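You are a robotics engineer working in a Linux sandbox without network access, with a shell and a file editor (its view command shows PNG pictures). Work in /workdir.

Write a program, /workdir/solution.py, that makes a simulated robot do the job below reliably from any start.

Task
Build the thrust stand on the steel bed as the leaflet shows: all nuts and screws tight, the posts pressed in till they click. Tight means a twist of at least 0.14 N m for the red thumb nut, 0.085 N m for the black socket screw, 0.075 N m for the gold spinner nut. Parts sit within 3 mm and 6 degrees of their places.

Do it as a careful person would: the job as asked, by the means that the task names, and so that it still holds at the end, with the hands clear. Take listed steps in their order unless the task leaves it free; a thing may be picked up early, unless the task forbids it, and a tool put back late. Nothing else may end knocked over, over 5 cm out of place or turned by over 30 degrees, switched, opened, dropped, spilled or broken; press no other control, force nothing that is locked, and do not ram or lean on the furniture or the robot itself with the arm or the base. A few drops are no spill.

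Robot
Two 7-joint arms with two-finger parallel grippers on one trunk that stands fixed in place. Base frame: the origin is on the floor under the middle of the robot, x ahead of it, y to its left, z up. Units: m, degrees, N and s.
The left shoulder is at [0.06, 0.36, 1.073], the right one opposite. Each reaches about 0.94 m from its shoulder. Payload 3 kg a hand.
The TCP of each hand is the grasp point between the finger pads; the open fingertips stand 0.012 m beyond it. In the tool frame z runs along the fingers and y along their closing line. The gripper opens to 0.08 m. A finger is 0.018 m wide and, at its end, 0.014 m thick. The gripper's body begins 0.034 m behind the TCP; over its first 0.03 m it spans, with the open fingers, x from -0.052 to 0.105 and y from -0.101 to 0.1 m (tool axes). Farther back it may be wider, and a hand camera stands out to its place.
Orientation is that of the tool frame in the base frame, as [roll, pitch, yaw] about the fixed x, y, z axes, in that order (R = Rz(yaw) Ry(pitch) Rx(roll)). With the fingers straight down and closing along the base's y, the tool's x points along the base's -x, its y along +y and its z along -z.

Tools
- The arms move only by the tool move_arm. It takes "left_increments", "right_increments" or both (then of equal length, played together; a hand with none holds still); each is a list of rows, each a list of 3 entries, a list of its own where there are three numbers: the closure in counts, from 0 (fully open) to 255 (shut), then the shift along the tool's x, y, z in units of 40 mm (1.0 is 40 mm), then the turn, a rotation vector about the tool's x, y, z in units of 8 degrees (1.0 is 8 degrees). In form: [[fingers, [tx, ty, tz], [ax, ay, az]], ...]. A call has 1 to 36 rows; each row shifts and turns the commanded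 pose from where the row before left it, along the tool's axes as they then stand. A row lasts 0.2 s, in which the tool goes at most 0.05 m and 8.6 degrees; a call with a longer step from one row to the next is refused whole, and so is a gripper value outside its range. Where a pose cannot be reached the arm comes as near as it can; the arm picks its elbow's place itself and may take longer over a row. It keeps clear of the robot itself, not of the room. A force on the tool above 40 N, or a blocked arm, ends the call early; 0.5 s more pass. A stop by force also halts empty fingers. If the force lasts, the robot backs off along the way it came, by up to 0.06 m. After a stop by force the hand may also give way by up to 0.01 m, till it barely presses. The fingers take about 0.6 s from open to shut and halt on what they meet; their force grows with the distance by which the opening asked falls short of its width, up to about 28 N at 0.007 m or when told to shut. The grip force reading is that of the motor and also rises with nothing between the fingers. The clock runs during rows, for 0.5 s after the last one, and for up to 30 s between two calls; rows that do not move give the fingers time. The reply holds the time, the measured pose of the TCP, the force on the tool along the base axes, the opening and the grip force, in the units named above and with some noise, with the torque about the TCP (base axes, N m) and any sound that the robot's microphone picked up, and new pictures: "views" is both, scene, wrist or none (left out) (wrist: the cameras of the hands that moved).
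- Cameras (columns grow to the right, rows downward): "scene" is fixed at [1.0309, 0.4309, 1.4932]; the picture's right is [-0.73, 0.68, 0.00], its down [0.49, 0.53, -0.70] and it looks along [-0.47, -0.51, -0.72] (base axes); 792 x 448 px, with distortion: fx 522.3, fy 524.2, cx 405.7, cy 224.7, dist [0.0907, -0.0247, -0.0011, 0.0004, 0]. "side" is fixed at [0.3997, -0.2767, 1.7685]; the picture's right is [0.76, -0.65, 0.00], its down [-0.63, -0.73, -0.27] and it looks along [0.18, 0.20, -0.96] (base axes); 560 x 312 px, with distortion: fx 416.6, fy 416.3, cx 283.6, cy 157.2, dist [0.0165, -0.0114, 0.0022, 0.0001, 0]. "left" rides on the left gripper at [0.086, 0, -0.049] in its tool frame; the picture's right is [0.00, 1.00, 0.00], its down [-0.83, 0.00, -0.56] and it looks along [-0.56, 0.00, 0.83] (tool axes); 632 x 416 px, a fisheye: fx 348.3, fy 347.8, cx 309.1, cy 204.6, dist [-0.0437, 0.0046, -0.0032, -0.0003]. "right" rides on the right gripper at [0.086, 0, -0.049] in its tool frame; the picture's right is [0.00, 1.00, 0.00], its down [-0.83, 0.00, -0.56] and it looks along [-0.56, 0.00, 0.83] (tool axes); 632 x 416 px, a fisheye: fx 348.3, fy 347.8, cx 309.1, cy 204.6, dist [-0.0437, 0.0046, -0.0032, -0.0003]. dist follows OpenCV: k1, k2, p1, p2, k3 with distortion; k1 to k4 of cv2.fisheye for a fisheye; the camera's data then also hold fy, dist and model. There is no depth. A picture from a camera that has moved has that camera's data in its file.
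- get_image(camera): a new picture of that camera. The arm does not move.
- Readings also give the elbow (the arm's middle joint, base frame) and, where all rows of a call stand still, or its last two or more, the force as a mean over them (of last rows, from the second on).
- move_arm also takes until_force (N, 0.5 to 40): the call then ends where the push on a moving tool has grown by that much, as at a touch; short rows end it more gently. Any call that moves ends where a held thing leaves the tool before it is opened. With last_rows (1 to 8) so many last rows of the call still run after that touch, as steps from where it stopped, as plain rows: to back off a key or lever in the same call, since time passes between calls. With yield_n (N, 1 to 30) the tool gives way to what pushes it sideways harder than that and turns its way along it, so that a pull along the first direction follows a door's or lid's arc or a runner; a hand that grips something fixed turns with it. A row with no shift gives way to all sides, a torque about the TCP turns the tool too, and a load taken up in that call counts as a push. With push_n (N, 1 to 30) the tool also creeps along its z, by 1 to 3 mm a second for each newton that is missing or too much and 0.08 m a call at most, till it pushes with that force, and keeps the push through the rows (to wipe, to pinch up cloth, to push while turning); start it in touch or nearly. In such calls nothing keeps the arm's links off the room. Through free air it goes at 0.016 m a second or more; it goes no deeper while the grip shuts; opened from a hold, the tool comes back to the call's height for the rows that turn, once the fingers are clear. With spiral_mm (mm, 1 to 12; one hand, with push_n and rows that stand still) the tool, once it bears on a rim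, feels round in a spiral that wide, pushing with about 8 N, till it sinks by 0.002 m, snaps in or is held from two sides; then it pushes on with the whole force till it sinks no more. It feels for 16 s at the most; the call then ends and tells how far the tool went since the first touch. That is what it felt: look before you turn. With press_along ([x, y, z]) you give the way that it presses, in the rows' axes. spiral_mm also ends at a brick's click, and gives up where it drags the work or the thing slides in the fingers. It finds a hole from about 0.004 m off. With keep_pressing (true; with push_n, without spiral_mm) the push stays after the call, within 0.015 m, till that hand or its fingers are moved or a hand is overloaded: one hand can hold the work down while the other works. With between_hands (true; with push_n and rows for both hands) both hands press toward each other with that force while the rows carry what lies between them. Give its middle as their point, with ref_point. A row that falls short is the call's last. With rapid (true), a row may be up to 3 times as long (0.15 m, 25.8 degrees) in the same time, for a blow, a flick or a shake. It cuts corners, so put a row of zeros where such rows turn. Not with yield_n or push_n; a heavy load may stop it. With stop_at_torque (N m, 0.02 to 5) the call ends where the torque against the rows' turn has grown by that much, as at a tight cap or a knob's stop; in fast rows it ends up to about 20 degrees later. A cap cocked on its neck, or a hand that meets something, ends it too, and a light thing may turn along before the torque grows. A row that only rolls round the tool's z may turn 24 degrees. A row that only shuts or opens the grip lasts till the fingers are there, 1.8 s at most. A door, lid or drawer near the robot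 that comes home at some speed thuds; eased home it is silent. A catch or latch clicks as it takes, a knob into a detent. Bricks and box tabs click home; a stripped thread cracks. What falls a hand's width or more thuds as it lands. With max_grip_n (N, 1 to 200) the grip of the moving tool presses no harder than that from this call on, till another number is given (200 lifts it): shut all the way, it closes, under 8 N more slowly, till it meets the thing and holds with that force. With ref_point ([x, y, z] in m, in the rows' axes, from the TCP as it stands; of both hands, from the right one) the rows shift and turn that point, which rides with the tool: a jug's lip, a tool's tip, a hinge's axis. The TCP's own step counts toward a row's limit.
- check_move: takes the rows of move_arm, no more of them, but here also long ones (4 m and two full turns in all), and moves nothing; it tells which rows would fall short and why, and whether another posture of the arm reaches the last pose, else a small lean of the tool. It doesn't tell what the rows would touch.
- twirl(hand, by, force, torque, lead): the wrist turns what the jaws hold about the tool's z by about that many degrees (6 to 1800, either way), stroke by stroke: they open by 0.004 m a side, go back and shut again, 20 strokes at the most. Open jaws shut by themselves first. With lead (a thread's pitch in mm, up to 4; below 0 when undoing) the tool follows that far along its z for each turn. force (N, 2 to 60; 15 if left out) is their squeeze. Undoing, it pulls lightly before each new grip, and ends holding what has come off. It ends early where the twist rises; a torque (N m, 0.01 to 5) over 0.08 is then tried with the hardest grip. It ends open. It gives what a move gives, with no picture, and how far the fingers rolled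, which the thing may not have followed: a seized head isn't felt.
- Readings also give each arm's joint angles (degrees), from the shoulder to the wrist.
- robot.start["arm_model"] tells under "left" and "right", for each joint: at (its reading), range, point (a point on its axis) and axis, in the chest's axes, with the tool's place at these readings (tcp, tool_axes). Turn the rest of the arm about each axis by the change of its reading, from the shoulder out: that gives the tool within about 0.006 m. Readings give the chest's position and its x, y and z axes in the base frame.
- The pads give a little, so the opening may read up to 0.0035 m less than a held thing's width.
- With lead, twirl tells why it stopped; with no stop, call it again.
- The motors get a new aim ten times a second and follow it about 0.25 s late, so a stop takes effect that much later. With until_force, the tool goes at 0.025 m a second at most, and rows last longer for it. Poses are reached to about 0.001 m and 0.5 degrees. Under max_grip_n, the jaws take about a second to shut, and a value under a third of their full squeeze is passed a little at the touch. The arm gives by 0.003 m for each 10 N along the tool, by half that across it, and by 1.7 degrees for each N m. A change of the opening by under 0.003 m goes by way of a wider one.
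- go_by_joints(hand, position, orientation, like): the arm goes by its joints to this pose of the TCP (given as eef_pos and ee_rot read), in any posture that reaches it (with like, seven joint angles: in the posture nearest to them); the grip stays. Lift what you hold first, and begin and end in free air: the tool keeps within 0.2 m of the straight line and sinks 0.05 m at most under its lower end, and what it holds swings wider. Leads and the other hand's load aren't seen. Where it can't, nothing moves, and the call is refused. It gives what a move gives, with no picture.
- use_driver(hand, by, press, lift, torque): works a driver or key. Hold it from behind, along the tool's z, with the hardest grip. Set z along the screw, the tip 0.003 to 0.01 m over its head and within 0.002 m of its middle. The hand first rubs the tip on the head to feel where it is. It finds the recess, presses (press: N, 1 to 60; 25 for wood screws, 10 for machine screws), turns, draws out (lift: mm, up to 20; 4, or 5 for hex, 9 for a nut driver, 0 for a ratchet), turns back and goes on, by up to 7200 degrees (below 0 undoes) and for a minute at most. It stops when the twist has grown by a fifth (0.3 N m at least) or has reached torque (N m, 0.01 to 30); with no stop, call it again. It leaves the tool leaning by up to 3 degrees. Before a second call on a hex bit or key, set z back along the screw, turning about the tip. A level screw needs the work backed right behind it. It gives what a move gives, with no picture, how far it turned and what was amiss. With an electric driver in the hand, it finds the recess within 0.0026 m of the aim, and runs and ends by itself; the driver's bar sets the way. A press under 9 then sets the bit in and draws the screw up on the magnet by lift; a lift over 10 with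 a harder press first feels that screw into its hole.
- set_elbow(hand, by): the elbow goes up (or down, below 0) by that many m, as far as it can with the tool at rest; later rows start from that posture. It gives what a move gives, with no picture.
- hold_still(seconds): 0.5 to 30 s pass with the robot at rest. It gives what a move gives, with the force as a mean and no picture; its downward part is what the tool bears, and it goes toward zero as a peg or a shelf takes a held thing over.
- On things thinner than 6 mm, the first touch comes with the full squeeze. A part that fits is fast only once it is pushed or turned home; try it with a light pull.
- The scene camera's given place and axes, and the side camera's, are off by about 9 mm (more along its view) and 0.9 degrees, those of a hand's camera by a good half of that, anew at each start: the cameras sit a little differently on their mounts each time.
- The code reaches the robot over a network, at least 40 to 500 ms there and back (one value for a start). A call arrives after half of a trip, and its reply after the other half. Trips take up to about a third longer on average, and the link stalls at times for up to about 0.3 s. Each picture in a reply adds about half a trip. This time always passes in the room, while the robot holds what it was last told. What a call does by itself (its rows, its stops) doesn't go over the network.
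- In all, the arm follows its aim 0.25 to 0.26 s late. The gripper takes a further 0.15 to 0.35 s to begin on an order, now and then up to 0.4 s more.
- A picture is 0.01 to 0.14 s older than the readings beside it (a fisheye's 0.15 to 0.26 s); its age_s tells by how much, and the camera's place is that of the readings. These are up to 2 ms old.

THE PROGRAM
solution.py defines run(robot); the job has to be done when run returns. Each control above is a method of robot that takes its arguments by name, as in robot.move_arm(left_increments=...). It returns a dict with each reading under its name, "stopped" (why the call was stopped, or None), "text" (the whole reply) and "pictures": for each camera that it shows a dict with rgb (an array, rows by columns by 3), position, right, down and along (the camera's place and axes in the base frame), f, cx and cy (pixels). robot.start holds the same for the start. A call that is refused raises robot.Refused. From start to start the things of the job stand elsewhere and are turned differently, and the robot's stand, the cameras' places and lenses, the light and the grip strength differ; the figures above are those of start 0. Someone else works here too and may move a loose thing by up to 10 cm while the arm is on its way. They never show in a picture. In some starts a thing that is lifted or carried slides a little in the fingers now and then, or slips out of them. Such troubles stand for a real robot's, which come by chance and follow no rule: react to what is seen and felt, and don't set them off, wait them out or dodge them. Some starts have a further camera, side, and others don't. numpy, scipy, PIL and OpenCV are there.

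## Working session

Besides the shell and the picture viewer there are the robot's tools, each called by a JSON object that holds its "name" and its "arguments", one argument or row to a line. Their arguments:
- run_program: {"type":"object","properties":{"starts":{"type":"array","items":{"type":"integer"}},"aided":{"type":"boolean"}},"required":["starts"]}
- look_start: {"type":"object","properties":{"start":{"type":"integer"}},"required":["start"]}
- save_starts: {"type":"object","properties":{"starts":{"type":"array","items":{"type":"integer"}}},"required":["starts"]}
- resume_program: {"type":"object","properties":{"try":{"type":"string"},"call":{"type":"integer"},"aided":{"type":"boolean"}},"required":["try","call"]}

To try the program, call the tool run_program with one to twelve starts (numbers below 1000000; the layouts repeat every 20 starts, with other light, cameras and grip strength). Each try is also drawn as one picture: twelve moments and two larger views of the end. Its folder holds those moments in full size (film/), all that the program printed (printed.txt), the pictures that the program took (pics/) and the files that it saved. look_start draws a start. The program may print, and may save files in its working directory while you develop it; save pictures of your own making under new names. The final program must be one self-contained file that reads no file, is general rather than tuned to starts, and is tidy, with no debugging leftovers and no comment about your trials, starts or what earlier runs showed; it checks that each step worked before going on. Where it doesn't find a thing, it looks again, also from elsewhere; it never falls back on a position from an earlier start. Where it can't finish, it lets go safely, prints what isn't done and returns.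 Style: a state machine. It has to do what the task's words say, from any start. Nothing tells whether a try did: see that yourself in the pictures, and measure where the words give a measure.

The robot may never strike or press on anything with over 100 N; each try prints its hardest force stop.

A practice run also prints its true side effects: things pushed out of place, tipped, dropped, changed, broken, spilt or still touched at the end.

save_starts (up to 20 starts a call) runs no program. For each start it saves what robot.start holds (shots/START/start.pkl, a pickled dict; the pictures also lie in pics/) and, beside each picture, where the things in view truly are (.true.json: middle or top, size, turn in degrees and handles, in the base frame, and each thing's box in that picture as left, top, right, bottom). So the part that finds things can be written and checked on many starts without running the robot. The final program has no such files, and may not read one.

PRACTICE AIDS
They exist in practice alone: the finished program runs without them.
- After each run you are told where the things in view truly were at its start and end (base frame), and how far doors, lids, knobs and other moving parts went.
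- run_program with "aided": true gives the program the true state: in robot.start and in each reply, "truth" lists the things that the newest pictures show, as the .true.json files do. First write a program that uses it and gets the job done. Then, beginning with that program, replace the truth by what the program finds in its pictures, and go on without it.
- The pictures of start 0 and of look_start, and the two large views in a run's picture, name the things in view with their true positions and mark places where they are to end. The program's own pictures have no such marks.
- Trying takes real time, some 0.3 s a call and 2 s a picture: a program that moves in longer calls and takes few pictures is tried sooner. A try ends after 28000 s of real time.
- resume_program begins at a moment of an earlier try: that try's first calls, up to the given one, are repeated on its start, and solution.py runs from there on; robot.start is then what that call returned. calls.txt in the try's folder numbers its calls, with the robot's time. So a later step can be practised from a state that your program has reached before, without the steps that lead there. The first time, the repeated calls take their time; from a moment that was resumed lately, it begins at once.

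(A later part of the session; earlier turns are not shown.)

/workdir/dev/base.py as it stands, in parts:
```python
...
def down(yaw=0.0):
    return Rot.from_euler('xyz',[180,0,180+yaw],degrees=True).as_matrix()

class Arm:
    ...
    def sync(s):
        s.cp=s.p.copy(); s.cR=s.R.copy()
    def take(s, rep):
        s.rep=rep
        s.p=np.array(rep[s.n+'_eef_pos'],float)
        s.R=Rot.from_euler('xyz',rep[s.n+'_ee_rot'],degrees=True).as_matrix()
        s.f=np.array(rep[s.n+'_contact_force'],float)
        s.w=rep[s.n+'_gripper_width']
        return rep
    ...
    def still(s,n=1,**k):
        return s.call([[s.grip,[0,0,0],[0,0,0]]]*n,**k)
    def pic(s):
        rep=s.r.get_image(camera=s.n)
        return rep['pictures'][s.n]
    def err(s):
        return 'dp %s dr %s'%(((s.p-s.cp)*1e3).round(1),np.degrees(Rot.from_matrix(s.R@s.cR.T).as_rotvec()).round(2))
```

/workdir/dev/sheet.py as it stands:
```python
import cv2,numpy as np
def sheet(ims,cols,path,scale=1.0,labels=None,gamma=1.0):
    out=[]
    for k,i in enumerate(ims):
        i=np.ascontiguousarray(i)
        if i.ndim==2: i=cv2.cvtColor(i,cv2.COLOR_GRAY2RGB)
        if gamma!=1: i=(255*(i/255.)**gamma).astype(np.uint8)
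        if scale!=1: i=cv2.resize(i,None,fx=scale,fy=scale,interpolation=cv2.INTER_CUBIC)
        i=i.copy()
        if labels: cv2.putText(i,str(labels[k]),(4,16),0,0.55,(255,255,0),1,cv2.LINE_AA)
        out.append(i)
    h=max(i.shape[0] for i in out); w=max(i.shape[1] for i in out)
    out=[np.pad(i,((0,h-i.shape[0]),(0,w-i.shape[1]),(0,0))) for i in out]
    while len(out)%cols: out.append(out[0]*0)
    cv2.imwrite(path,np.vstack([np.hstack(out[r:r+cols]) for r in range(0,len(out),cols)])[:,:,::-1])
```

View /workdir/v/a.png

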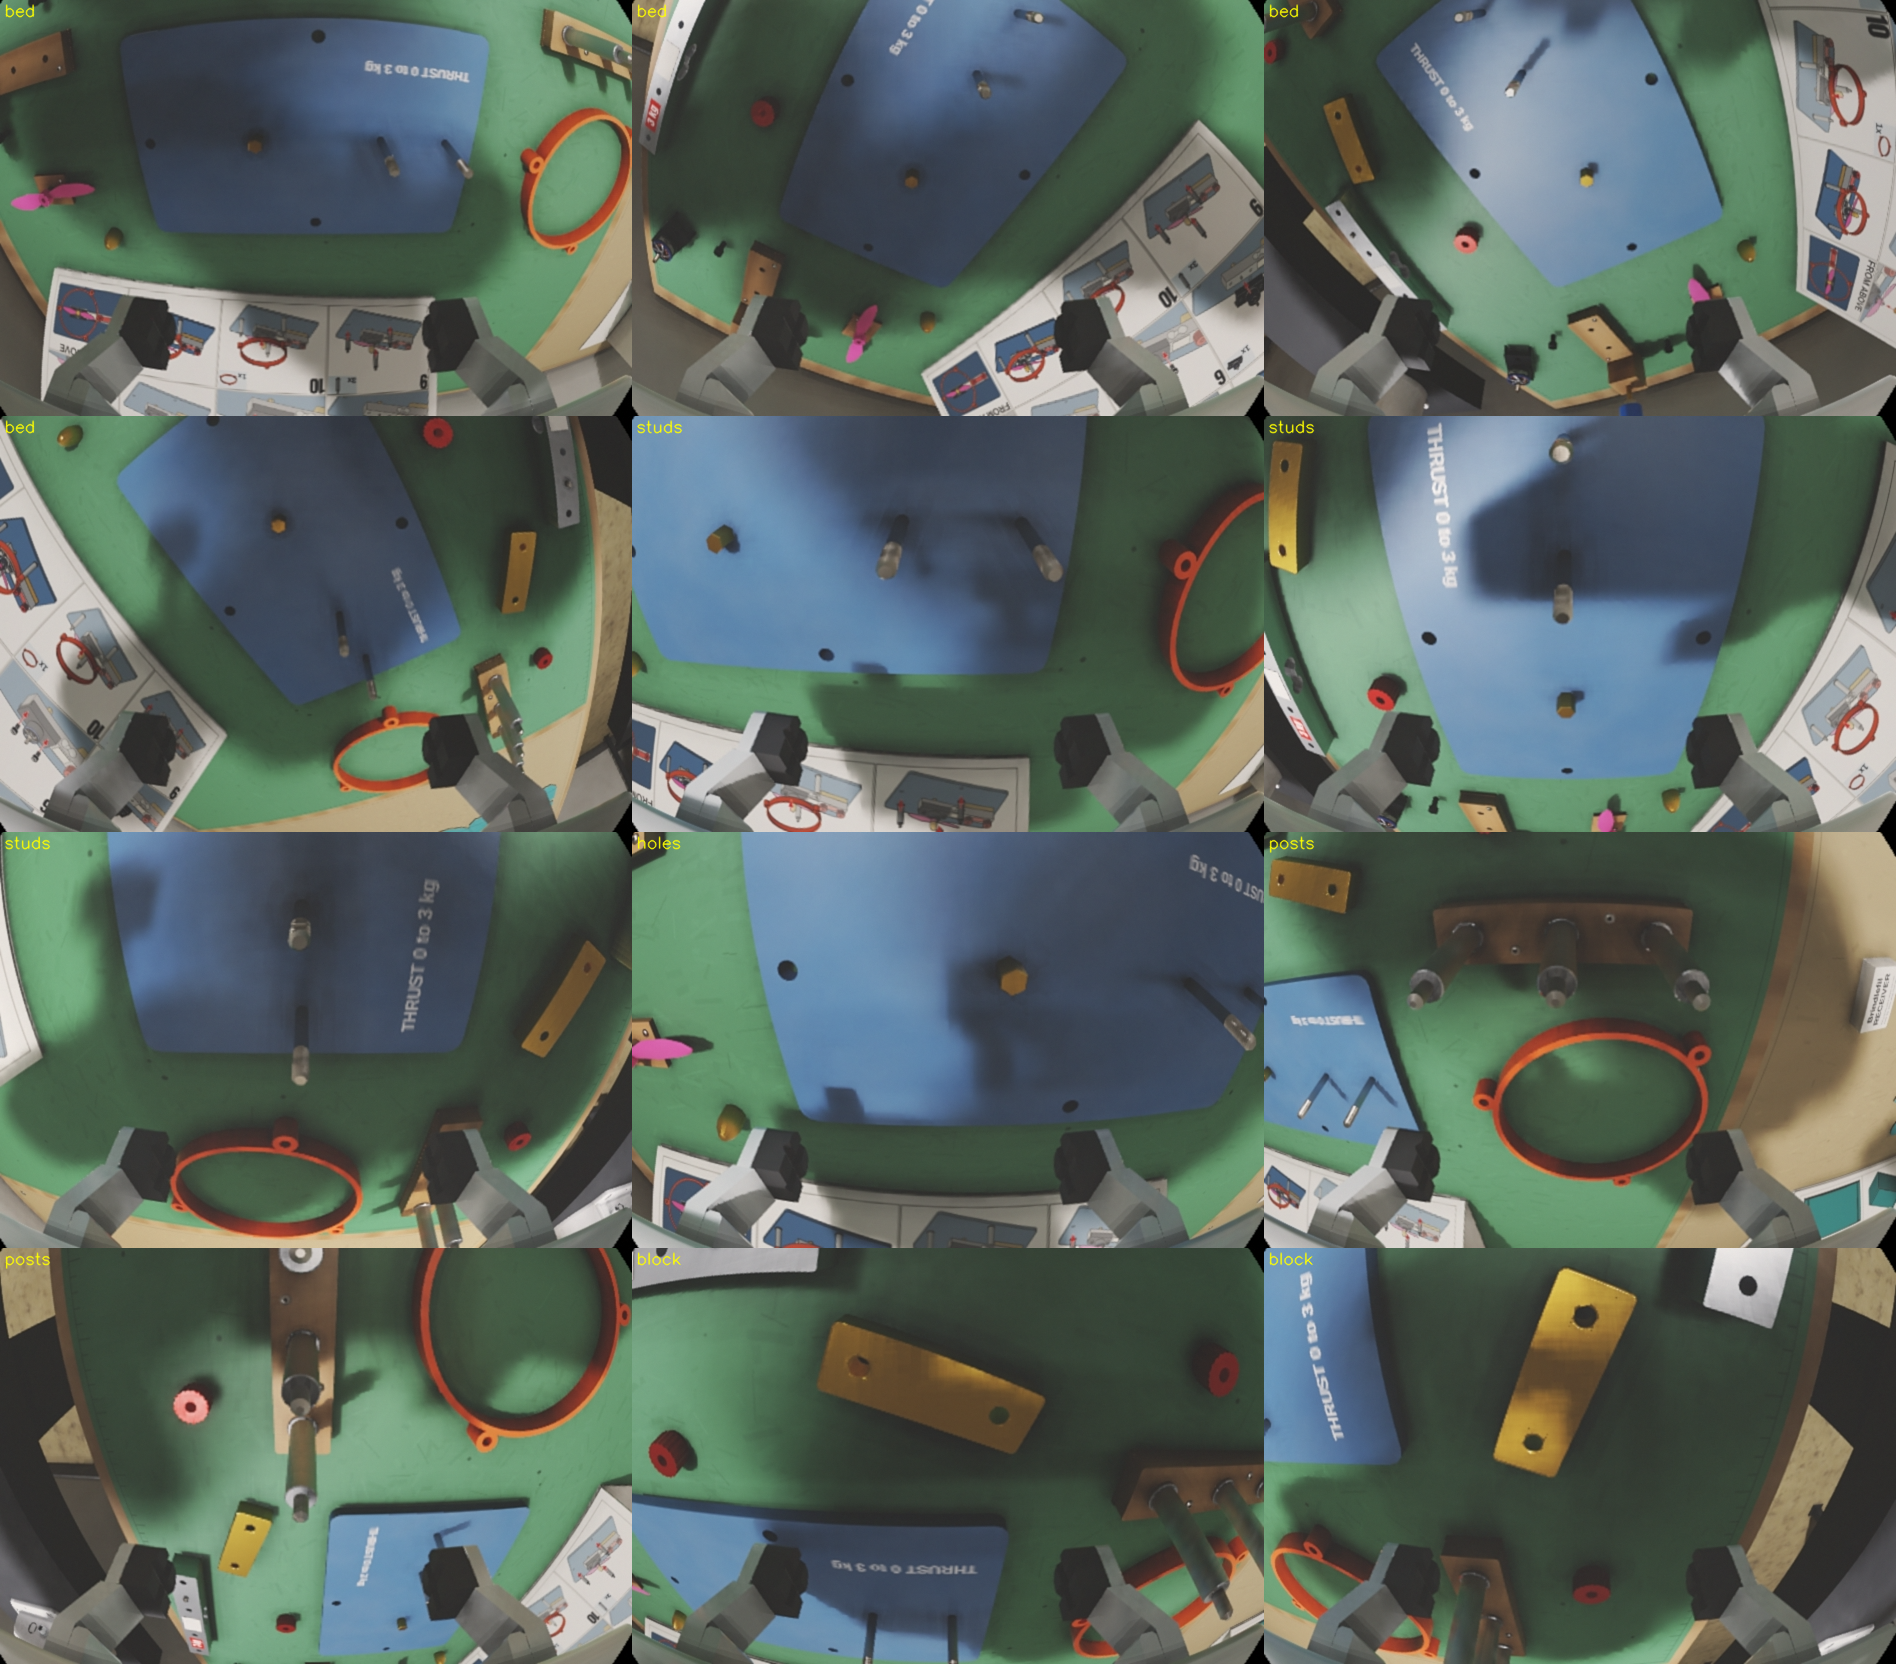

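```bash
cd /workdir/dev; cat > tap.py <<'EOF'
import time as _t, pickle as _pk
class Tap:
    """development only: logs every call"""
    def __init__(s,r):
        s._r=r; s.start=r.start; s.Refused=r.Refused; s._f=open('log.txt','w'); s._n=0; s._t0=_t.time()
    def __getattr__(s,name):
        fn=getattr(s._r,name)
        def call(**k):
            s._n+=1
            d={a:(('%d rows g%d'%(len(b),b[-1][0])) if a.endswith('increments') else b) for a,b in k.items()}
            try: rep=fn(**k)
            except s._r.Refused as e:
                s._f.write('#%d %s %s REFUSED %s\n'%(s._n,name,d,e)); s._f.flush(); raise
            h=k.get('hand') or ('left' if 'left_increments' in k and 'right_increments' not in k else 'right')
            known=('clock','left_','right_','chest','left joints','right joints','taken')
            extra=[l for l in rep['text'].split('\n') if not l.startswith(known)]
            st=''
            if h+'_eef_pos' in rep:
                st='t%.1f p%s r%s F%s M%s w%.4f gf%.1f'%(rep['clock'],rep[h+'_eef_pos'],rep[h+'_ee_rot'],rep[h+'_contact_force'],rep[h+'_moment'],rep[h+'_gripper_width'],rep[h+'_finger_force'])
            s._f.write('#%d [%.0f] %s %s %s %s %s\n'%(s._n,_t.time()-s._t0,name,d,st,('STOP '+str(rep['stopped'])) if rep.get('stopped') else '',' | '.join(extra))); s._f.flush()
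            s.last=rep
            return rep
        return call
EOF
cat > e3.py <<'EOF'
def run(robot):
    robot=Tap(robot)
    A=Arm(robot,'right'); L=Arm(robot,'left')
    L.go([0.35,0.55,1.15],down())
    log=[]
    def go(p,R=None):
        r=A.go(p,R)
        if r['stopped'] or np.linalg.norm(A.p-A.cp)>0.005: print('SHORT',r['stopped'],A.err(),r['right_joint angles']); A.sync()
    def servo(n=3):
        tp,tR=A.cp.copy(),A.cR.copy(); s=A.err()
        for i in range(n):
            d=tp-A.p; rv=Rot.from_matrix(A.R.T@tR).as_rotvec()
            A.call([[A.grip,(A.R.T@d/0.04).tolist(),(np.degrees(rv)/8).tolist()],[A.grip,[0,0,0],[0,0,0]]]); s+=' > '+A.err()
        print(s)
    def view(target,yaw,h,tag,sv=0):
        R=down(yaw)
        p=np.array(target)+[0,0,h]
        p=p+R@np.array([-(0.086-(h+0.049)*0.55),0,0])
        up=max(A.cp[2],p[2],0.93)
        go([A.cp[0],A.cp[1],up]); go([p[0],p[1],up],R); go(p,R)
        if sv: servo(sv)
        r=A.still(1,views='wrist')
        print(tag,yaw,A.err(),r['right_joint angles'])
        log.append(dict(tag=tag,pic=r['pictures']['right'],p=A.p,R=A.R))
    view([0.63,-0.32,0.75],0,0.04,'spin',4)
    for yaw in (0,-90): view([0.578,-0.377,0.755],yaw,0.04,'prop',4)
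    for yaw in (0,-90): view([0.458,-0.427,0.85],yaw,0.07,'driver',4)
    for yaw in (0,60): view([0.573,0.118,0.75],yaw,0.13,'ring')
    view([0.423,-0.182,0.75],0,0.04,'nut',4)
    view([0.409,-0.34,0.75],60,0.045,'screw')
    for yaw in (0,-60,60): view([0.342,-0.37,0.76],yaw,0.05,'motor')
    for yaw in (0,90): view([0.33,-0.17,0.76],yaw,0.07,'cell')
    pickle.dump(log,open('log.pkl','wb'))
EOF
cat base.py tap.py e3.py > ../solution.py
```

```text
(no output)
```

{"name": "run_program", "arguments": {
  "starts": [11]
}}

```text
start 11: the program ran to its end; ended at 110 s after 81 calls; force stops 0; side effects: none; picture: runs/004_start11/film.png
truly, at the start (base frame, m): brass spacer block middle [0.396, -0.057, 0.746], turned -111.0 degrees; load cell middle [0.33, -0.17, 0.753], turned 81.0 degrees; mounted motor middle [0.342, -0.37, 0.764], turned -121.0 degrees; pink propeller middle [0.578, -0.377, 0.757], turned -78.0 degrees; guard ring middle [0.573, 0.118, 0.748], turned 16.0 degrees; red thumb nut middle [0.423, -0.182, 0.747], turned -84.0 degrees; red thumb nut middle [0.381, 0.057, 0.747], turned 19.0 degrees; black socket screw middle [0.515, -0.422, 0.749], turned -112.0 degrees; black socket screw middle [0.409, -0.34, 0.749], turned 85.0 degrees; guard post middle [0.44, 0.135, 0.784], turned -90.0 degrees; guard post middle [0.44, 0.09, 0.784], turned -90.0 degrees; guard post middle [0.44, 0.045, 0.784], turned -90.0 degrees; gold spinner nut middle [0.63, -0.32, 0.751], turned 87.0 degrees; blue hex driver middle [0.458, -0.427, 0.815], turned -90.0 degrees; leaflet middle [0.791, -0.228, 0.873], turned -94.0 degrees; steel bed middle [0.538, -0.145, 0.768], turned -90.0 degrees
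truly, at the end (base frame, m): brass spacer block middle [0.396, -0.057, 0.746], turned -111.0 degrees; load cell middle [0.33, -0.17, 0.753], turned 81.0 degrees; mounted motor middle [0.342, -0.37, 0.764], turned -121.0 degrees; pink propeller middle [0.578, -0.377, 0.757], turned -78.0 degrees; guard ring middle [0.573, 0.118, 0.748], turned 16.0 degrees; red thumb nut middle [0.423, -0.182, 0.747], turned -84.0 degrees; red thumb nut middle [0.381, 0.057, 0.747], turned 19.0 degrees; black socket screw middle [0.515, -0.422, 0.749], turned -112.0 degrees; guard post middle [0.44, 0.135, 0.784], turned -90.0 degrees; guard post middle [0.44, 0.09, 0.784], turned -90.0 degrees; guard post middle [0.44, 0.045, 0.784], turned -90.0 degrees; gold spinner nut middle [0.63, -0.32, 0.751], turned 87.0 degrees; steel bed middle [0.538, -0.145, 0.768], turned -90.0 degrees; blue hex driver middle [0.458, -0.427, 0.815], turned -90.0 degrees; teal mailer front wall middle [0.358, 0.59, 0.741], turned to 0.0 degrees (shut 90.0, open 0.0); teal mailer right front ear middle [0.36, 0.491, 0.741], turned to -0.0 degrees (shut 90.0, open 0.0)
truly, parts that move: teal mailer right inner wall turns from 90 (shut) to 0 (open) degrees: -0 at the start, -0 to -0 on the way, -0 at the end; teal mailer front wall turns from 90 (shut) to 0 (open) degrees: 0 at the start, 0 to 0 on the way, 0 at the end; teal mailer right front ear turns from 90 (shut) to 0 (open) degrees: -0 at the start, -0 to -0 on the way, -0 at the end
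dp [ 0.1 -0.8  1.1] dr [0. 0. 0.] > dp [ 0.1  0.2 -0.5] dr [0. 0. 0.] > dp [-1.   0.3 -0.2] dr [0. 0. 0.] > dp [ 0.   0.3 -0.5] dr [0. 0. 0.] > dp [ 0.1  0.3 -0.3] dr [0. 0. 0.]
spin 0 dp [ 0.1  0.3 -0.4] dr [0. 0. 0.] [2.5, 35.5, 1.3, 113.2, -1.4, 31.3, 4.7]
dp [ 0.9  0.3 -0.1] dr [-0.  0.  0.] > dp [-0.8 -0.6 -0.3] dr [-0.  0.  0.] > dp [0.3 0.1 0. ] dr [-0.  0.  0.] > dp [ 0.3  0.  -0.1] dr [-0.  0.  0.] > dp [0.3 0.  0. ] dr [-0.  0.  0.]
prop 0 dp [0.3 0.  0. ] dr [-0.  0.  0.] [-1.7, 28.8, -0.1, 125.1, 0.1, 26.2, -1.8]
dp [-0.4  0.8  0.3] dr [-0.   0.   0.2] > dp [ 0.  -0.1  0. ] dr [-0.   0.  -0.3] > dp [-0.1 -0.1 -0.1] dr [0.  0.  0.2] > dp [ 0.2 -1.   0.1] dr [0.  0.  0.2] > dp [ 0.2 -0.1  0.2] dr [-0.   0.  -0.3]
prop -90 dp [ 0.2 -0.1  0.2] dr [-0.   0.  -0.3] [2.0, 25.3, -7.1, 132.1, 7.7, 23.0, 78.9]
dp [0.4 0.6 1.3] dr [-0.1  0.  -0.3] > dp [-0.6  0.7 -1.2] dr [-0.1  0.  -0.3] > dp [ 1.  -1.2 -0.1] dr [-0.1 -0.   0.2] > dp [-0.1 -0.1 -0.2] dr [ 0.4 -0.1  0.2] > dp [-0.1  0.  -0.2] dr [-0.1 -0.   0.2]
driver 0 dp [-0.1  0.  -0.2] dr [-0.1 -0.   0.2] [2.3, -6.0, -11.7, 151.2, -2.2, 34.6, -7.6]
dp [-0.2 -0.1  0.5] dr [-0.3  0.   0. ] > dp [ 0.   0.6 -0.5] dr [0.2 0.  0. ] > dp [-0.4 -0.5 -0.5] dr [0.2 0.  0. ] > dp [-0.3  0.9  0.4] dr [-0.3  0.   0. ] > dp [ 0.7 -0.4  0.5] dr [ 0.2 -0.   0. ]
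driver -90 dp [ 0.6 -0.4  0.4] dr [ 0.2 -0.   0. ] [-8.0, -8.5, -4.6, 154.0, -0.8, 34.4, 78.1]
ring 0 dp [1.5 1.5 0.9] dr [ 0.2  0.2 -0.3] [27.4, 39.7, 19.5, 91.8, -15.5, 51.1, 52.8]
ring 60 dp [0.9 0.5 1.8] dr [-0.09  0.05 -0.3 ] [19.5, 41.0, 27.9, 92.5, -22.8, 52.4, -4.0]
dp [ 0.8 -1.1  1.4] dr [-0.  -0.1 -0.1] > dp [-0.   0.   0.5] dr [-0.  -0.1 -0.1] > dp [-0.   1.2 -0.6] dr [ 0.1  0.4 -0.1] > dp [-0.   0.4  0.5] dr [ 0.  -0.1  0.4] > dp [ 0.3  0.1 -0.6] dr [-0.  -0.1 -0.1]
nut 0 dp [ 0.3  0.2 -0.5] dr [-0.  -0.1 -0.1] [4.7, 18.9, 15.5, 147.3, -19.3, 15.2, 38.2]
screw 60 dp [-0.9 -1.7 -1.6] dr [-0.09  0.05 -0.1 ] [0.6, 11.0, 5.2, 160.3, -6.9, 8.8, -47.4]
motor 0 dp [ 1.   0.3 -0.1] dr [-0.  -0.  -0.1] [-20.7, 2.0, 17.6, 170.3, -4.4, 7.8, 1.5]
motor -60 dp [-1.9  0.2 -2.8] dr [-0.22 -0.01 -0.3 ] [-41.7, 1.2, 32.3, 172.9, -8.1, 6.1, 58.8]
motor 60 dp [-0.8  0.7 -1.4] dr [-0.17  0.1  -0.2 ] [-41.4, 0.7, 43.2, 173.1, -5.9, 6.5, -52.1]
cell 0 dp [1.6 0.4 0.1] dr [-0.1 -0.1 -0.1] [-55.0, -16.7, 100.0, 161.8, 48.3, 22.2, -0.5]
cell 90 dp [ 2.4  0.8 -1.6] dr [-0.1  0.1 -0.3] [-29.9, 1.0, 66.7, 165.6, -3.6, 14.1, -49.4]
```

```bash
cd /workdir; python3 -c "
import sys; sys.path.insert(0,'dev')
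from sheet import *; import pickle
L=pickle.load(open('runs/004_start11/log.pkl','rb'))
L=[l for i,l in enumerate(L) if i not in (6,13)]
sheet([l['pic']['rgb'] for l in L],3,'v/a.png',1.0,[l['tag'] for l in L],gamma=0.75)
"; tail -12 runs/004_start11/log.txt | cut -c1-330
cd dev; cat > e4.py <<'EOF'
def run(robot):
    robot=Tap(robot)
    A=Arm(robot,'right')
    print(robot.start['text'])
    R=down(0); p=np.array([0.33,-0.17,0.83])+R@np.array([-(0.086-(0.07+0.049)*0.45),0,0])
    rows=A.rows([p[0],p[1],0.93],R)
    print(robot.check_move(right_increments=rows)['text'])
    print(A.call(rows)['text'])
EOF
cat base.py tap.py e4.py > ../solution.py
```

```text
#70 [99] move_arm {'right_increments': '3 rows g0'} t91.8 p[0.3554, -0.3981, 0.9281] r[180.0, 0.2, 119.7] F[-0.3, -0.1, -1.1] M[0.02, 0.02, -0.02] w0.0800 gf0.0  
#71 [101] move_arm {'right_increments': '15 rows g0'} t95.3 p[0.3578, -0.343, 0.929] r[-179.9, 0.3, -120.0] F[-0.3, -0.8, 0.5] M[0.03, -0.02, -0.01] w0.0800 gf0.1  
#72 [103] move_arm {'right_increments': '3 rows g0'} t97.2 p[0.3571, -0.3419, 0.8088] r[-179.9, -0.3, -120.2] F[0.0, 0.1, 0.6] M[0.01, 0.02, 0.02] w0.0800 gf0.0  
#73 [105] move_arm {'right_increments': '1 rows g0', 'views': 'wrist'} t98.0 p[0.357, -0.342, 0.8086] r[-180.0, -0.2, -120.2] F[0.0, -0.3, -0.1] M[-0.02, -0.03, 0.01] w0.0800 gf0.1  
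#74 [106] move_arm {'right_increments': '3 rows g0'} t99.6 p[0.3565, -0.3399, 0.9272] r[-180.0, -0.2, -120.2] F[0.5, 0.1, 0.3] M[0.02, 0.02, 0.0] w0.0800 gf0.1  
#75 [108] move_arm {'right_increments': '8 rows g0'} t101.8 p[0.3509, -0.171, 0.9302] r[-179.8, 0.1, 179.6] F[0.1, -0.6, 1.2] M[0.03, 0.0, 0.02] w0.0800 gf0.0  
#76 [108] move_arm {'right_increments': '3 rows g0'} t103.0 p[0.3519, -0.1696, 0.83] r[-179.9, 0.0, 179.9] F[-0.4, -0.4, 0.9] M[-0.01, -0.03, 0.01] w0.0800 gf0.0  
#77 [111] move_arm {'right_increments': '1 rows g0', 'views': 'wrist'} t103.8 p[0.3522, -0.1696, 0.8301] r[-179.9, 0.1, 179.9] F[0.1, 0.1, 0.3] M[0.01, 0.02, 0.02] w0.0800 gf0.1  
#78 [112] move_arm {'right_increments': '3 rows g0'} t105.1 p[0.3506, -0.171, 0.9309] r[-180.0, 0.2, 179.9] F[0.6, 0.4, -0.3] M[0.02, 0.04, -0.01] w0.0800 gf0.0  
#79 [114] move_arm {'right_increments': '12 rows g0'} t108.1 p[0.3306, -0.149, 0.9289] r[-180.0, 0.1, -90.0] F[-0.3, 0.1, -0.3] M[0.04, 0.01, -0.03] w0.0800 gf0.1  
#80 [115] move_arm {'right_increments': '3 rows g0'} t109.6 p[0.3323, -0.148, 0.8293] r[-180.0, -0.2, -90.2] F[-0.3, -0.4, -0.2] M[-0.04, -0.02, -0.01] w0.0800 gf0.1  
#81 [118] move_arm {'right_increments': '1 rows g0', 'views': 'wrist'} t110.4 p[0.3324, -0.1487, 0.8284] r[179.9, -0.1, -90.3] F[-0.6, 0.4, 0.3] M[0.0, 0.03, 0.01] w0.0800 gf0.1  
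```

View /workdir/v/a.png

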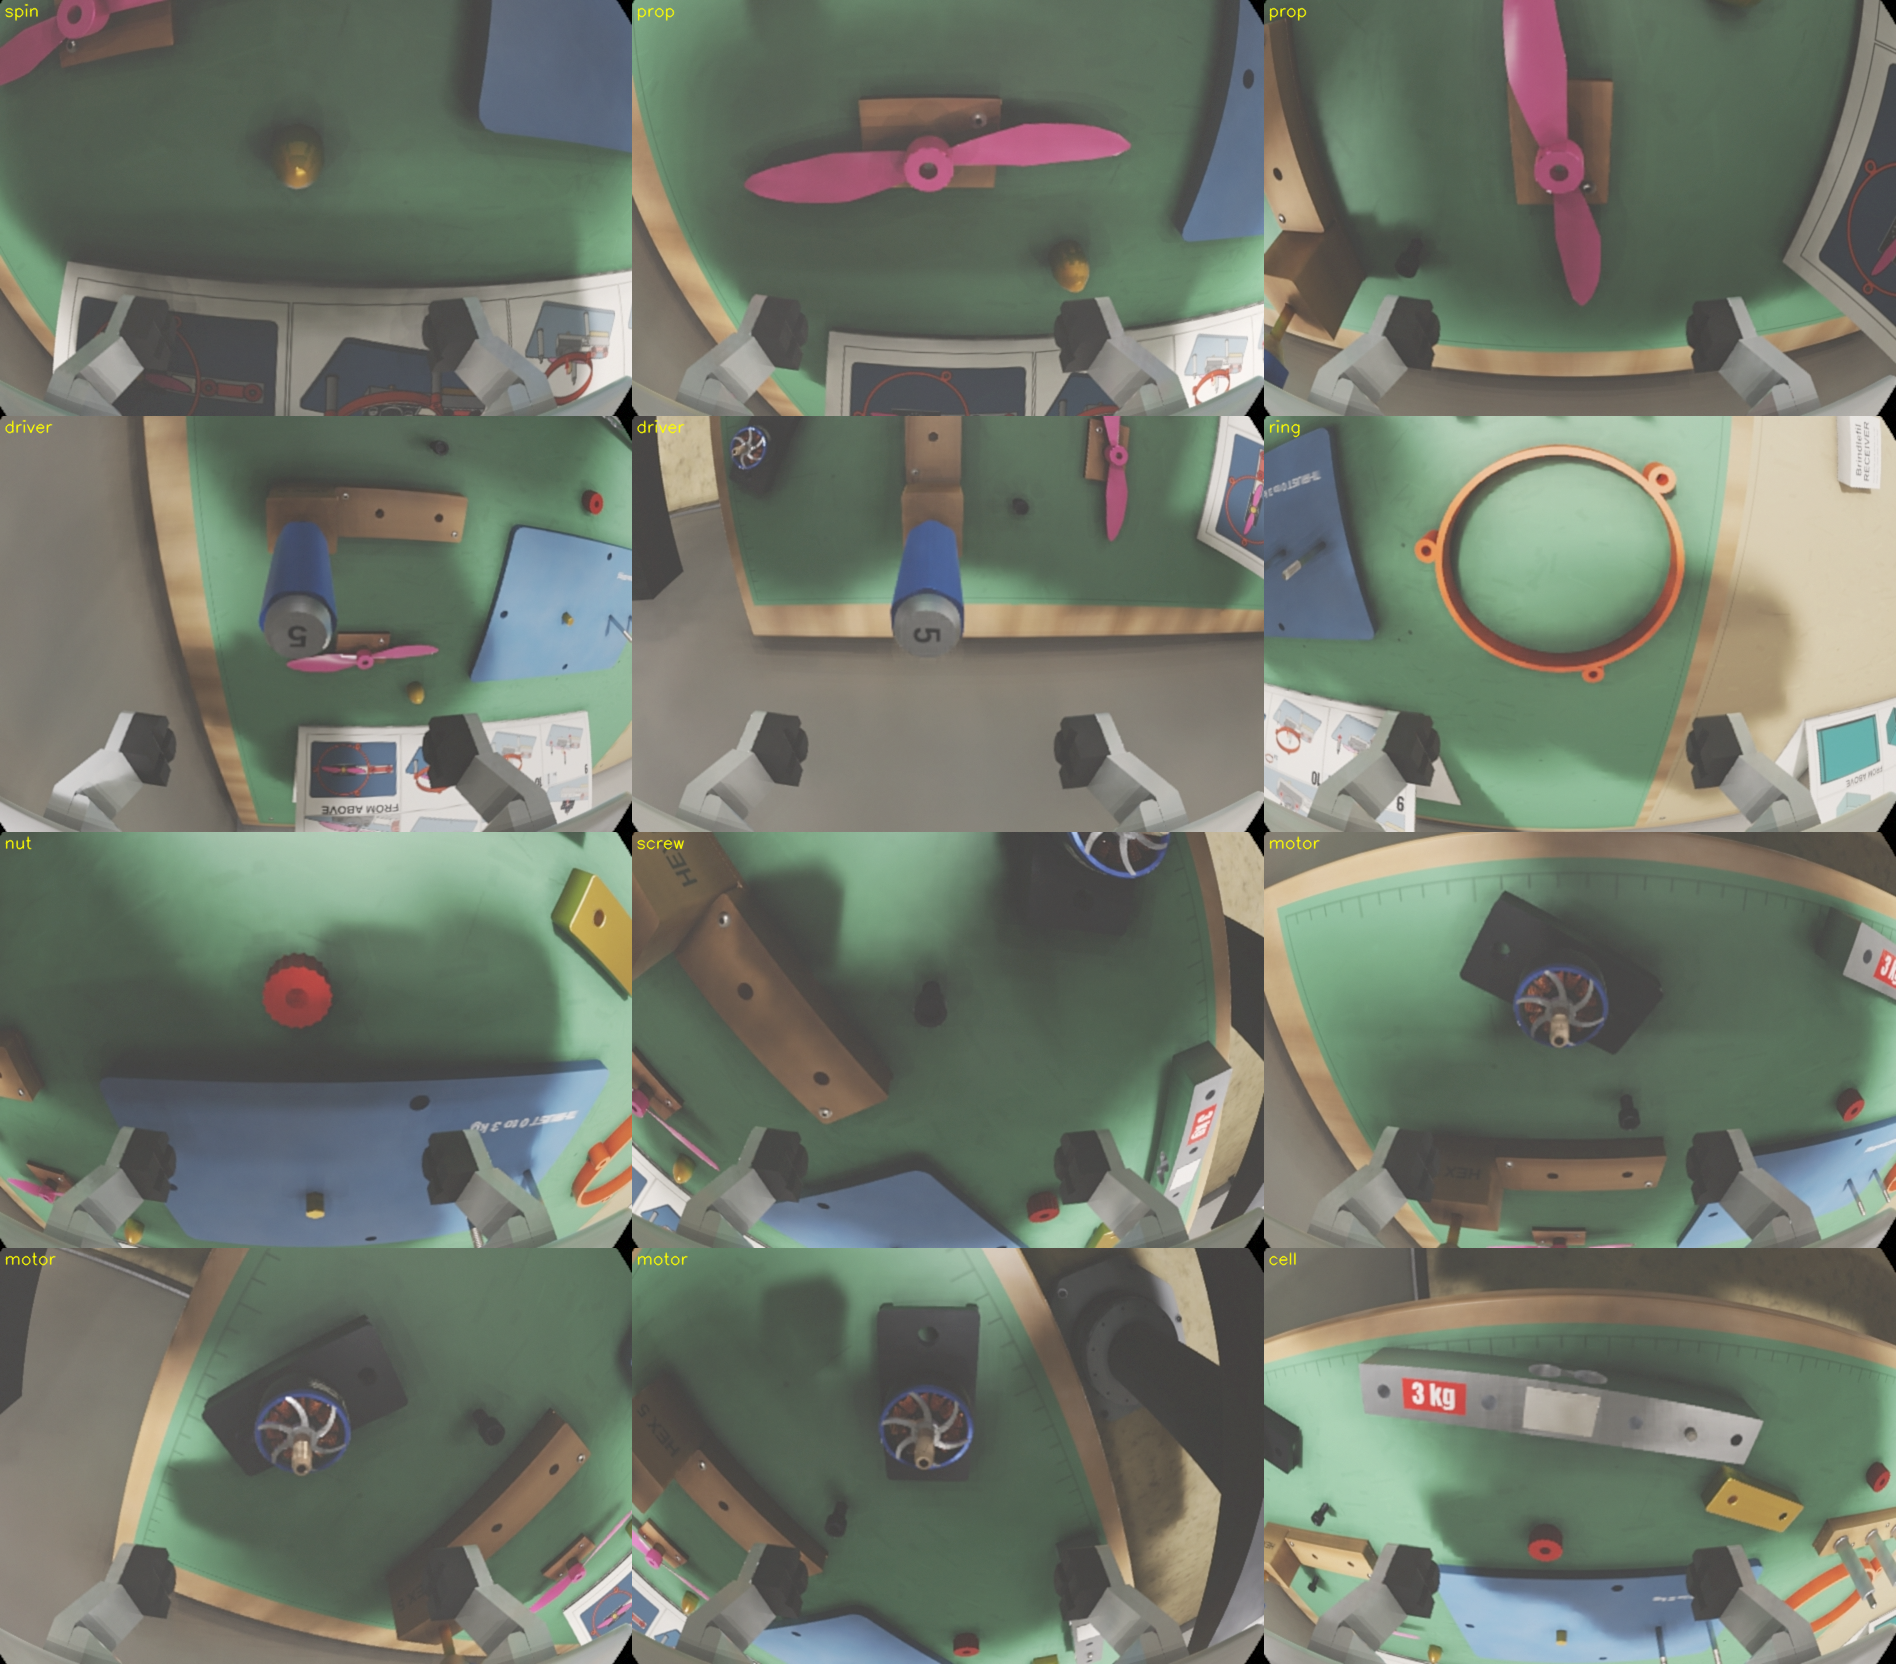

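{"name": "resume_program", "arguments": {
  "try": "runs/003_start11",
  "call": 62
}}

```text
start 11: the program ran to its end; ended at 93 s after 2 calls; force stops 0; side effects: none; picture: runs/005_start11/film.png
truly, at the start (base frame, m): brass spacer block middle [0.396, -0.057, 0.746], turned -111.0 degrees; load cell middle [0.33, -0.17, 0.753], turned 81.0 degrees; mounted motor middle [0.342, -0.37, 0.764], turned -121.0 degrees; pink propeller middle [0.578, -0.377, 0.757], turned -78.0 degrees; guard ring middle [0.573, 0.118, 0.748], turned 16.0 degrees; red thumb nut middle [0.423, -0.182, 0.747], turned -84.0 degrees; red thumb nut middle [0.381, 0.057, 0.747], turned 19.0 degrees; black socket screw middle [0.515, -0.422, 0.749], turned -112.0 degrees; black socket screw middle [0.409, -0.34, 0.749], turned 85.0 degrees; guard post middle [0.44, 0.135, 0.784], turned -90.0 degrees; guard post middle [0.44, 0.09, 0.784], turned -90.0 degrees; guard post middle [0.44, 0.045, 0.784], turned -90.0 degrees; gold spinner nut middle [0.63, -0.32, 0.751], turned 87.0 degrees; blue hex driver middle [0.458, -0.427, 0.815], turned -90.0 degrees; leaflet middle [0.791, -0.228, 0.873], turned -94.0 degrees; steel bed middle [0.538, -0.145, 0.768], turned -90.0 degrees
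truly, at the end (base frame, m): brass spacer block middle [0.396, -0.057, 0.746], turned -111.0 degrees; load cell middle [0.33, -0.17, 0.753], turned 81.0 degrees; mounted motor middle [0.342, -0.37, 0.764], turned -121.0 degrees; pink propeller middle [0.578, -0.377, 0.757], turned -78.0 degrees; guard ring middle [0.573, 0.118, 0.748], turned 16.0 degrees; red thumb nut middle [0.423, -0.182, 0.747], turned -84.0 degrees; red thumb nut middle [0.381, 0.057, 0.747], turned 19.0 degrees; black socket screw middle [0.515, -0.422, 0.749], turned -112.0 degrees; black socket screw middle [0.409, -0.34, 0.749], turned 85.0 degrees; guard post middle [0.44, 0.135, 0.784], turned -90.0 degrees; guard post middle [0.44, 0.09, 0.784], turned -90.0 degrees; guard post middle [0.44, 0.045, 0.784], turned -90.0 degrees; gold spinner nut middle [0.63, -0.32, 0.751], turned 87.0 degrees; steel bed middle [0.538, -0.145, 0.768], turned -90.0 degrees; blue hex driver middle [0.458, -0.427, 0.815], turned -90.0 degrees; boxed receiver middle [0.463, 0.32, 0.748], turned -170.0 degrees
truly, parts that move: teal mailer right inner wall turns from 90 (shut) to 0 (open) degrees: -0 at the start, -0 to -0 on the way, -0 at the end
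clock: 89.9
left_eef_pos: [0.4483, 0.3513, 1.079]
left_ee_rot: [180.0, 0.0, 180.0]
left_contact_force: [0.8, -0.7, 0.5]
left_moment: [-0.04, 0.0, -0.02]
left_gripper_width: 0.0799
left_finger_force: 0.1
left_joint angles: [7.8, -28.6, -6.0, 146.0, -3.2, 62.6, 4.0]
left_elbow: [-0.0177, 0.3776, 1.3915]
right_eef_pos: [0.3947, -0.0148, 0.9301]
right_ee_rot: [-179.8, 0.0, -89.8]
right_contact_force: [0.0, 0.5, 0.5]
right_moment: [-0.02, -0.02, -0.02]
right_gripper_width: 0.08
right_finger_force: 0.1
right_joint angles: [111.2, 3.0, -65.0, 140.4, 4.2, 38.2, -47.3]
right_elbow: [0.1143, -0.2855, 1.3874]
right joints allow a turn about the tool's z of: [200.0, -160.0]
chest position: [-0.0002, 0.0002, 1.0731]
chest axes: [[1.0, 0.0, 0.0001], [0.0, 1.0, -0.0003], [-0.0001, 0.0003, 1.0]]
every row is in reach
clock: 93.0
left_eef_pos: [0.4485, 0.3513, 1.0789]
left_ee_rot: [180.0, 0.0, 180.0]
left_contact_force: [-0.1, -0.1, -0.1]
left_moment: [0.03, -0.02, 0.02]
left_gripper_width: 0.0799
left_finger_force: 0.1
left_joint angles: [7.8, -28.6, -6.0, 146.0, -3.2, 62.6, 4.0]
left_elbow: [-0.017, 0.3809, 1.3908]
right_eef_pos: [0.3654, -0.1562, 0.9301]
right_ee_rot: [-179.8, 0.1, -171.5]
right_contact_force: [-0.6, -1.0, 0.3]
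right_moment: [0.0, 0.01, -0.03]
right_gripper_width: 0.08
right_finger_force: 0.0
right_joint angles: [76.7, -23.5, -47.4, 159.8, -27.6, 39.9, 45.2]
right_elbow: [0.1005, -0.4472, 1.3862]
right joints allow a turn about the tool's z of: [80.0, -280.0]
the right forearm leant on something, up to 24 N
chest position: [0.0, 0.0002, 1.0731]
chest axes: [[1.0, 0.0, -0.0001], [0.0, 1.0, -0.0003], [0.0001, 0.0003, 1.0]]
stops so far: 1
stopped in row 12 (right hand): the arm was blocked (forearm on something outside); the commanded pose is now the measured one
```

```bash
cd /workdir/dev
cat > cam.py <<'EOF'
import numpy as np, cv2
from scipy.spatial.transform import Rotation as Rot
class View:
    def __init__(s,pic,fix=None):
        s.rgb=pic['rgb']; s.k=np.array(pic['dist'],float); s.fish=pic['model']=='fisheye'
        s.f=np.array([pic['f'],pic['fy']]); s.c=np.array([pic['cx'],pic['cy']])
        A=np.array([pic['right'],pic['down'],pic['along']],float).T
        u,_,vt=np.linalg.svd(A); s.R0=u@vt; s.p0=np.array(pic['position'],float)
        s.mount(np.zeros(6) if fix is None else fix)
    def mount(s,fix):
        s.p=s.p0+s.R0@fix[:3]; s.R=s.R0@Rot.from_rotvec(fix[3:]).as_matrix()
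    def project(s,P):
        q=(np.asarray(P,float)-s.p)@s.R
        if s.fish:
            r=np.hypot(q[...,0],q[...,1])+1e-12; t=np.arctan2(r,q[...,2]); t2=np.minimum(t,1.35)**2
            d=t*(1+t2*(s.k[0]+t2*(s.k[1]+t2*(s.k[2]+t2*s.k[3]))))
            return q[...,:2]*(d/r)[...,None]*s.f+s.c
        z=np.maximum(q[...,2],1e-6); x=q[...,0]/z; y=q[...,1]/z; r2=np.minimum(x*x+y*y,1.5)
        g=1+r2*(s.k[0]+r2*(s.k[1]+r2*s.k[4]))
        return np.stack([x*g+2*s.k[2]*x*y+s.k[3]*(r2+2*x*x),y*g+s.k[2]*(r2+2*y*y)+2*s.k[3]*x*y],-1)*s.f+s.c
    def rays(s,uv):
        m=(np.asarray(uv,float)-s.c)/s.f
        if s.fish:
            d=np.hypot(m[...,0],m[...,1])+1e-12; t=d.copy()
            for _ in range(8):
                t2=t*t; t=d/(1+t2*(s.k[0]+t2*(s.k[1]+t2*(s.k[2]+t2*s.k[3]))))
            q=np.concatenate([m*(np.sin(t)/d)[...,None],np.cos(t)[...,None]],-1)
        else:
            n=cv2.undistortPoints(m.reshape(-1,1,2),np.eye(3),s.k).reshape(m.shape)
            q=np.concatenate([n,np.ones(n.shape[:-1]+(1,))],-1); q/=np.linalg.norm(q,axis=-1,keepdims=True)
        return q@s.R.T
    def hit(s,uv,z):
        d=s.rays(uv); return s.p+d*((z-s.p[2])/d[...,2])[...,None]
    def plane(s,o,ex,ey,nx,ny,img=None):
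        g=np.asarray(o)+(np.arange(nx)-(nx-1)/2)[None,:,None]*np.asarray(ex)+(np.arange(ny)-(ny-1)/2)[:,None,None]*np.asarray(ey)
        uv=s.project(g).astype(np.float32)
        return cv2.remap(s.rgb if img is None else img,uv[...,0],uv[...,1],cv2.INTER_CUBIC)
def triangulate(views,uvs):
    A=np.zeros((3,3)); b=np.zeros(3)
    for v,uv in zip(views,uvs):
        d=v.rays(np.array(uv,float)); M=np.eye(3)-np.outer(d,d); A+=M; b+=M@v.p
    return np.linalg.solve(A,b)
EOF
cat > ba0.py <<'EOF'
import pickle,numpy as np,cv2
from cam import *; from sheet import sheet
from scipy.optimize import least_squares
np.set_printoptions(precision=4,suppress=True,linewidth=200)
L=pickle.load(open('../runs/003_start11/log.pkl','rb'))[:12]+pickle.load(open('../runs/004_start11/log.pkl','rb'))
V=[View(l['pic']) for l in L]
z=0.748
H0=np.array([[0.538,-0.255,z],[0.471,-0.139,z],[0.605,-0.139,z]])
def blob(v,P,rad):
    n=81; res=rad*2/n
    im=v.plane(P,[res,0,0],[0,res,0],n,n).astype(np.float32)
    uv=v.project(P)
    if not(12<uv[0]<620 and 8<uv[1]<400): return None,im
    g=np.log(im[...,2]+10); bg=np.median(g)
    if np.median(im[...,2])<1.2*np.median(im[...,0]): return None,im
    k=cv2.GaussianBlur(g,(0,0),0.002/res); y,x=np.unravel_index(k.argmin(),k.shape)
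    yy,xx=np.mgrid[:n,:n]; r=np.hypot(xx-x,yy-y)*res
    ring=g[(r>0.0055)&(r<0.007)]
    if len(ring)<50 or ring.std()>0.12: return None,im
    d=np.median(ring)-k.min()
    if d<0.25: return None,im
    w=np.clip((np.median(ring)-g)/d*2-0.5,0,1)*(r<0.0055)
    c=np.array([(w*xx).sum(),(w*yy).sum()])/w.sum()-(n-1)/2
    return (v.project(P+[c[0]*res,c[1]*res,0]),np.sqrt(w.sum()/np.pi)*res),im
fix=np.zeros(6); H=H0.copy()
for rad in (0.022,0.012,0.010):
    obs=[]
    for i,v in enumerate(V):
        v.mount(fix)
        for j in range(3):
            b,im=blob(v,H[j],rad)
            if b is not None and np.linalg.norm(v.p-H[j])<0.33: obs.append((i,j,b[0],b[1]))
    def res(x):
        for v in V: v.mount(x[:6])
        P=np.c_[x[6:12].reshape(3,2),[z]*3]
        return np.concatenate([V[i].project(P[j])-uv for i,j,uv,_ in obs])
    s=least_squares(res,np.r_[fix,H[:,:2].ravel()],loss='soft_l1',x_scale=1e-3)
    fix=s.x[:6]; H[:,:2]=s.x[6:].reshape(3,2)
    print(len(obs),fix[:3]*1e3,np.degrees(fix[3:]),H,np.median(abs(s.fun)))
for (i,j,uv,r),e in zip(obs,s.fun.reshape(-1,2)): print(i,j,uv.round(1),e.round(2),round(r*2e3,1))
np.save('fix11.npy',fix)
EOF
python3 ba0.py
```

```text
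14 [2.7899 2.1594 0.6174] [-0.0727  0.4424 -0.0138] [[ 0.5379 -0.254   0.748 ]
 [ 0.4696 -0.1356  0.748 ]
 [ 0.6064 -0.1355  0.748 ]] 0.08744196621444189
26 [3.109  2.2524 0.7387] [-0.0406  0.361  -0.0014] [[ 0.5379 -0.2539  0.748 ]
 [ 0.4695 -0.1355  0.748 ]
 [ 0.6064 -0.1355  0.748 ]] 0.144545228697325
28 [2.997  2.1277 0.7414] [-0.078   0.3868  0.0098] [[ 0.5379 -0.2538  0.748 ]
 [ 0.4695 -0.1355  0.748 ]
 [ 0.6064 -0.1356  0.748 ]] 0.1410897620048246
0 0 [149.9 143.2] [0.02 0.19] 8.2
0 1 [317.8  35.8] [ 0.03 -0.21] 8.3
0 2 [315.1 221.7] [ 0.13 -0.1 ] 8.1
1 0 [235.6 246.9] [0.37 0.05] 8.4
1 1 [214.9  80.1] [-0.03 -0.06] 8.3
1 2 [392.3 174.5] [0.33 0.11] 8.2
2 0 [367.5 246.6] [-0.1 -0. ] 7.6
2 2 [387.   78.7] [-0.    0.15] 7.9
3 1 [401.4 106.5] [0.17 0.01] 8.3
3 2 [229.5 194.6] [-0.09 -0.13] 8.3
4 2 [193.8 238.2] [0.38 0.24] 8.0
5 0 [302.7 354.3] [ 0.05 -0.33] 7.7
5 1 [164.6 221.9] [-0.39 -0.01] 7.9
5 2 [439.  221.5] [-0.17 -0.03] 8.3
7 0 [154.9 138. ] [ 0.12 -0.06] 8.1
7 2 [437.9 274.1] [-0.33 -0.41] 8.3
9 1 [336.  354.8] [0.26 0.04] 7.7
10 0 [ 42.4 331.6] [0.01 0.17] 7.9
13 0 [616.1  78.5] [ 0.1  -0.51] 8.2
15 0 [503.6 197.9] [-0.03 -0.18] 7.7
19 1 [419.2 270.1] [0.21 0.52] 8.3
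20 0 [190.9 373.5] [ 0.36 -0.02] 8.1
21 0 [461.1 376. ] [-12.15   5.76] 4.8
21 1 [594.1 309.5] [-0.41 -0.26] 8.0
23 0 [163.7 385.5] [ 0.04 -0.01] 8.0
24 0 [205.4 377.5] [0.29 0.01] 7.7
24 1 [352.9 339.9] [-0.18 -0.07] 8.0
25 1 [ 63.9 217.7] [-0.23 -0.17] 8.1
```

```bash
cd /workdir/dev; cat > e5.py <<'EOF'
CAMP=np.array([0.086,0,-0.049])
def run(robot):
    robot=Tap(robot)
    A=Arm(robot,'right'); L=Arm(robot,'left')
    log=[]
    def go(p,R=None,B=A):
        r=B.go(p,R)
        if r['stopped'] or np.linalg.norm(B.p-B.cp)>0.005: print('SHORT',r['stopped'],B.err(),r[B.n+'_joint angles']); B.sync()
    def snap(tag):
        r=A.still(1,views='wrist'); L.take(r)
        log.append(dict(tag=tag,pic=r['pictures']['right'],p=A.p,R=A.R,lp=L.p,lR=L.R,lq=r['left_joint angles']))
    def tilted(yaw,t): return down(yaw)@Rot.from_euler('y',-t,degrees=True).as_matrix()
    def view(target,yaw,t,dist,tag,off=0):
        R=tilted(yaw,t)
        a=np.radians(34.2+off)
        p=np.array(target)-R@np.array([-np.sin(a),0,np.cos(a)])*dist-R@CAMP
        up=max(A.cp[2],p[2],0.95)
        go([A.cp[0],A.cp[1],up]); go([p[0],p[1],up],R); go(p,R); print(tag,p); snap(tag)
    # left hand seen by the right
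    go([0.50,0.14,1.05],down(0),L)
    view([0.50,0.14,1.09],90,40,0.30,'hand -y')
    go([0.50,0.10,1.05],down(-90),L)
    view([0.50,0.10,1.09],90,40,0.27,'hand -x')
    go([0.50,0.10,1.05],down(90),L) if False else None
    L.grip=255; go([0.50,0.14,1.05],down(0),L)
    view([0.50,0.14,1.05],90,45,0.19,'finger')
    L.grip=200; go([0.50,0.14,1.05],down(-90),L)
    view([0.50,0.14,1.05],90,45,0.15,'finger2')
    L.grip=0; go([0.35,0.55,1.15],down(),L)
    view([0.538,-0.06,0.785],0,25,0.15,'studs',-10)
    view([0.44,0.09,0.79],20,25,0.17,'posts',-10)
    view([0.63,-0.32,0.75],-30,25,0.15,'spin',-15)
    view([0.578,-0.377,0.755],-10,25,0.15,'prop',-15)
    view([0.458,-0.427,0.81],-50,25,0.18,'driver',-5)
    view([0.409,-0.34,0.75],-100,25,0.15,'screw',-15)
    view([0.342,-0.37,0.76],-120,20,0.15,'motor',-12)
    view([0.423,-0.182,0.75],-100,25,0.15,'nut',-15)
    view([0.33,-0.17,0.755],-150,20,0.17,'cell',-10)
    view([0.53,0.1,0.75],60,20,0.17,'ring',-10)
    pickle.dump(log,open('log.pkl','wb'))
EOF
cat base.py tap.py e5.py > ../solution.py
cat > wall.py <<'EOF'
import pickle,json
from cam import *; from sheet import sheet
ims=[]
for i in (3,5,7,11):
    s=pickle.load(open(f'../shots/{i}/start.pkl','rb')); v=View(s['pictures']['scene'])
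    by={3:-0.195,5:-0.145,7:-0.144,11:-0.145}[i]
    im=cv2.resize(v.rgb,None,fx=1.25,fy=1.25)
    for dy,c in ((-0.40,(255,0,0)),(-0.45,(255,255,0)),(-0.5,(0,255,255))):
        P=np.array([[x,by+dy,0] for x in np.linspace(-0.3,0.6,30)])
        for u in v.project(P): cv2.circle(im,tuple((u*1.25).astype(int)),1,c,-1)
    P=np.array([[x,by-0.40,0.74] for x in np.linspace(0.3,1.0,30)])
    for u in v.project(P): cv2.circle(im,tuple((u*1.25).astype(int)),1,(255,0,0),-1)
    ims.append(im)
sheet(ims,2,'../v/b.png')
EOF
python3 wall.py
```

```text
(no output)
```

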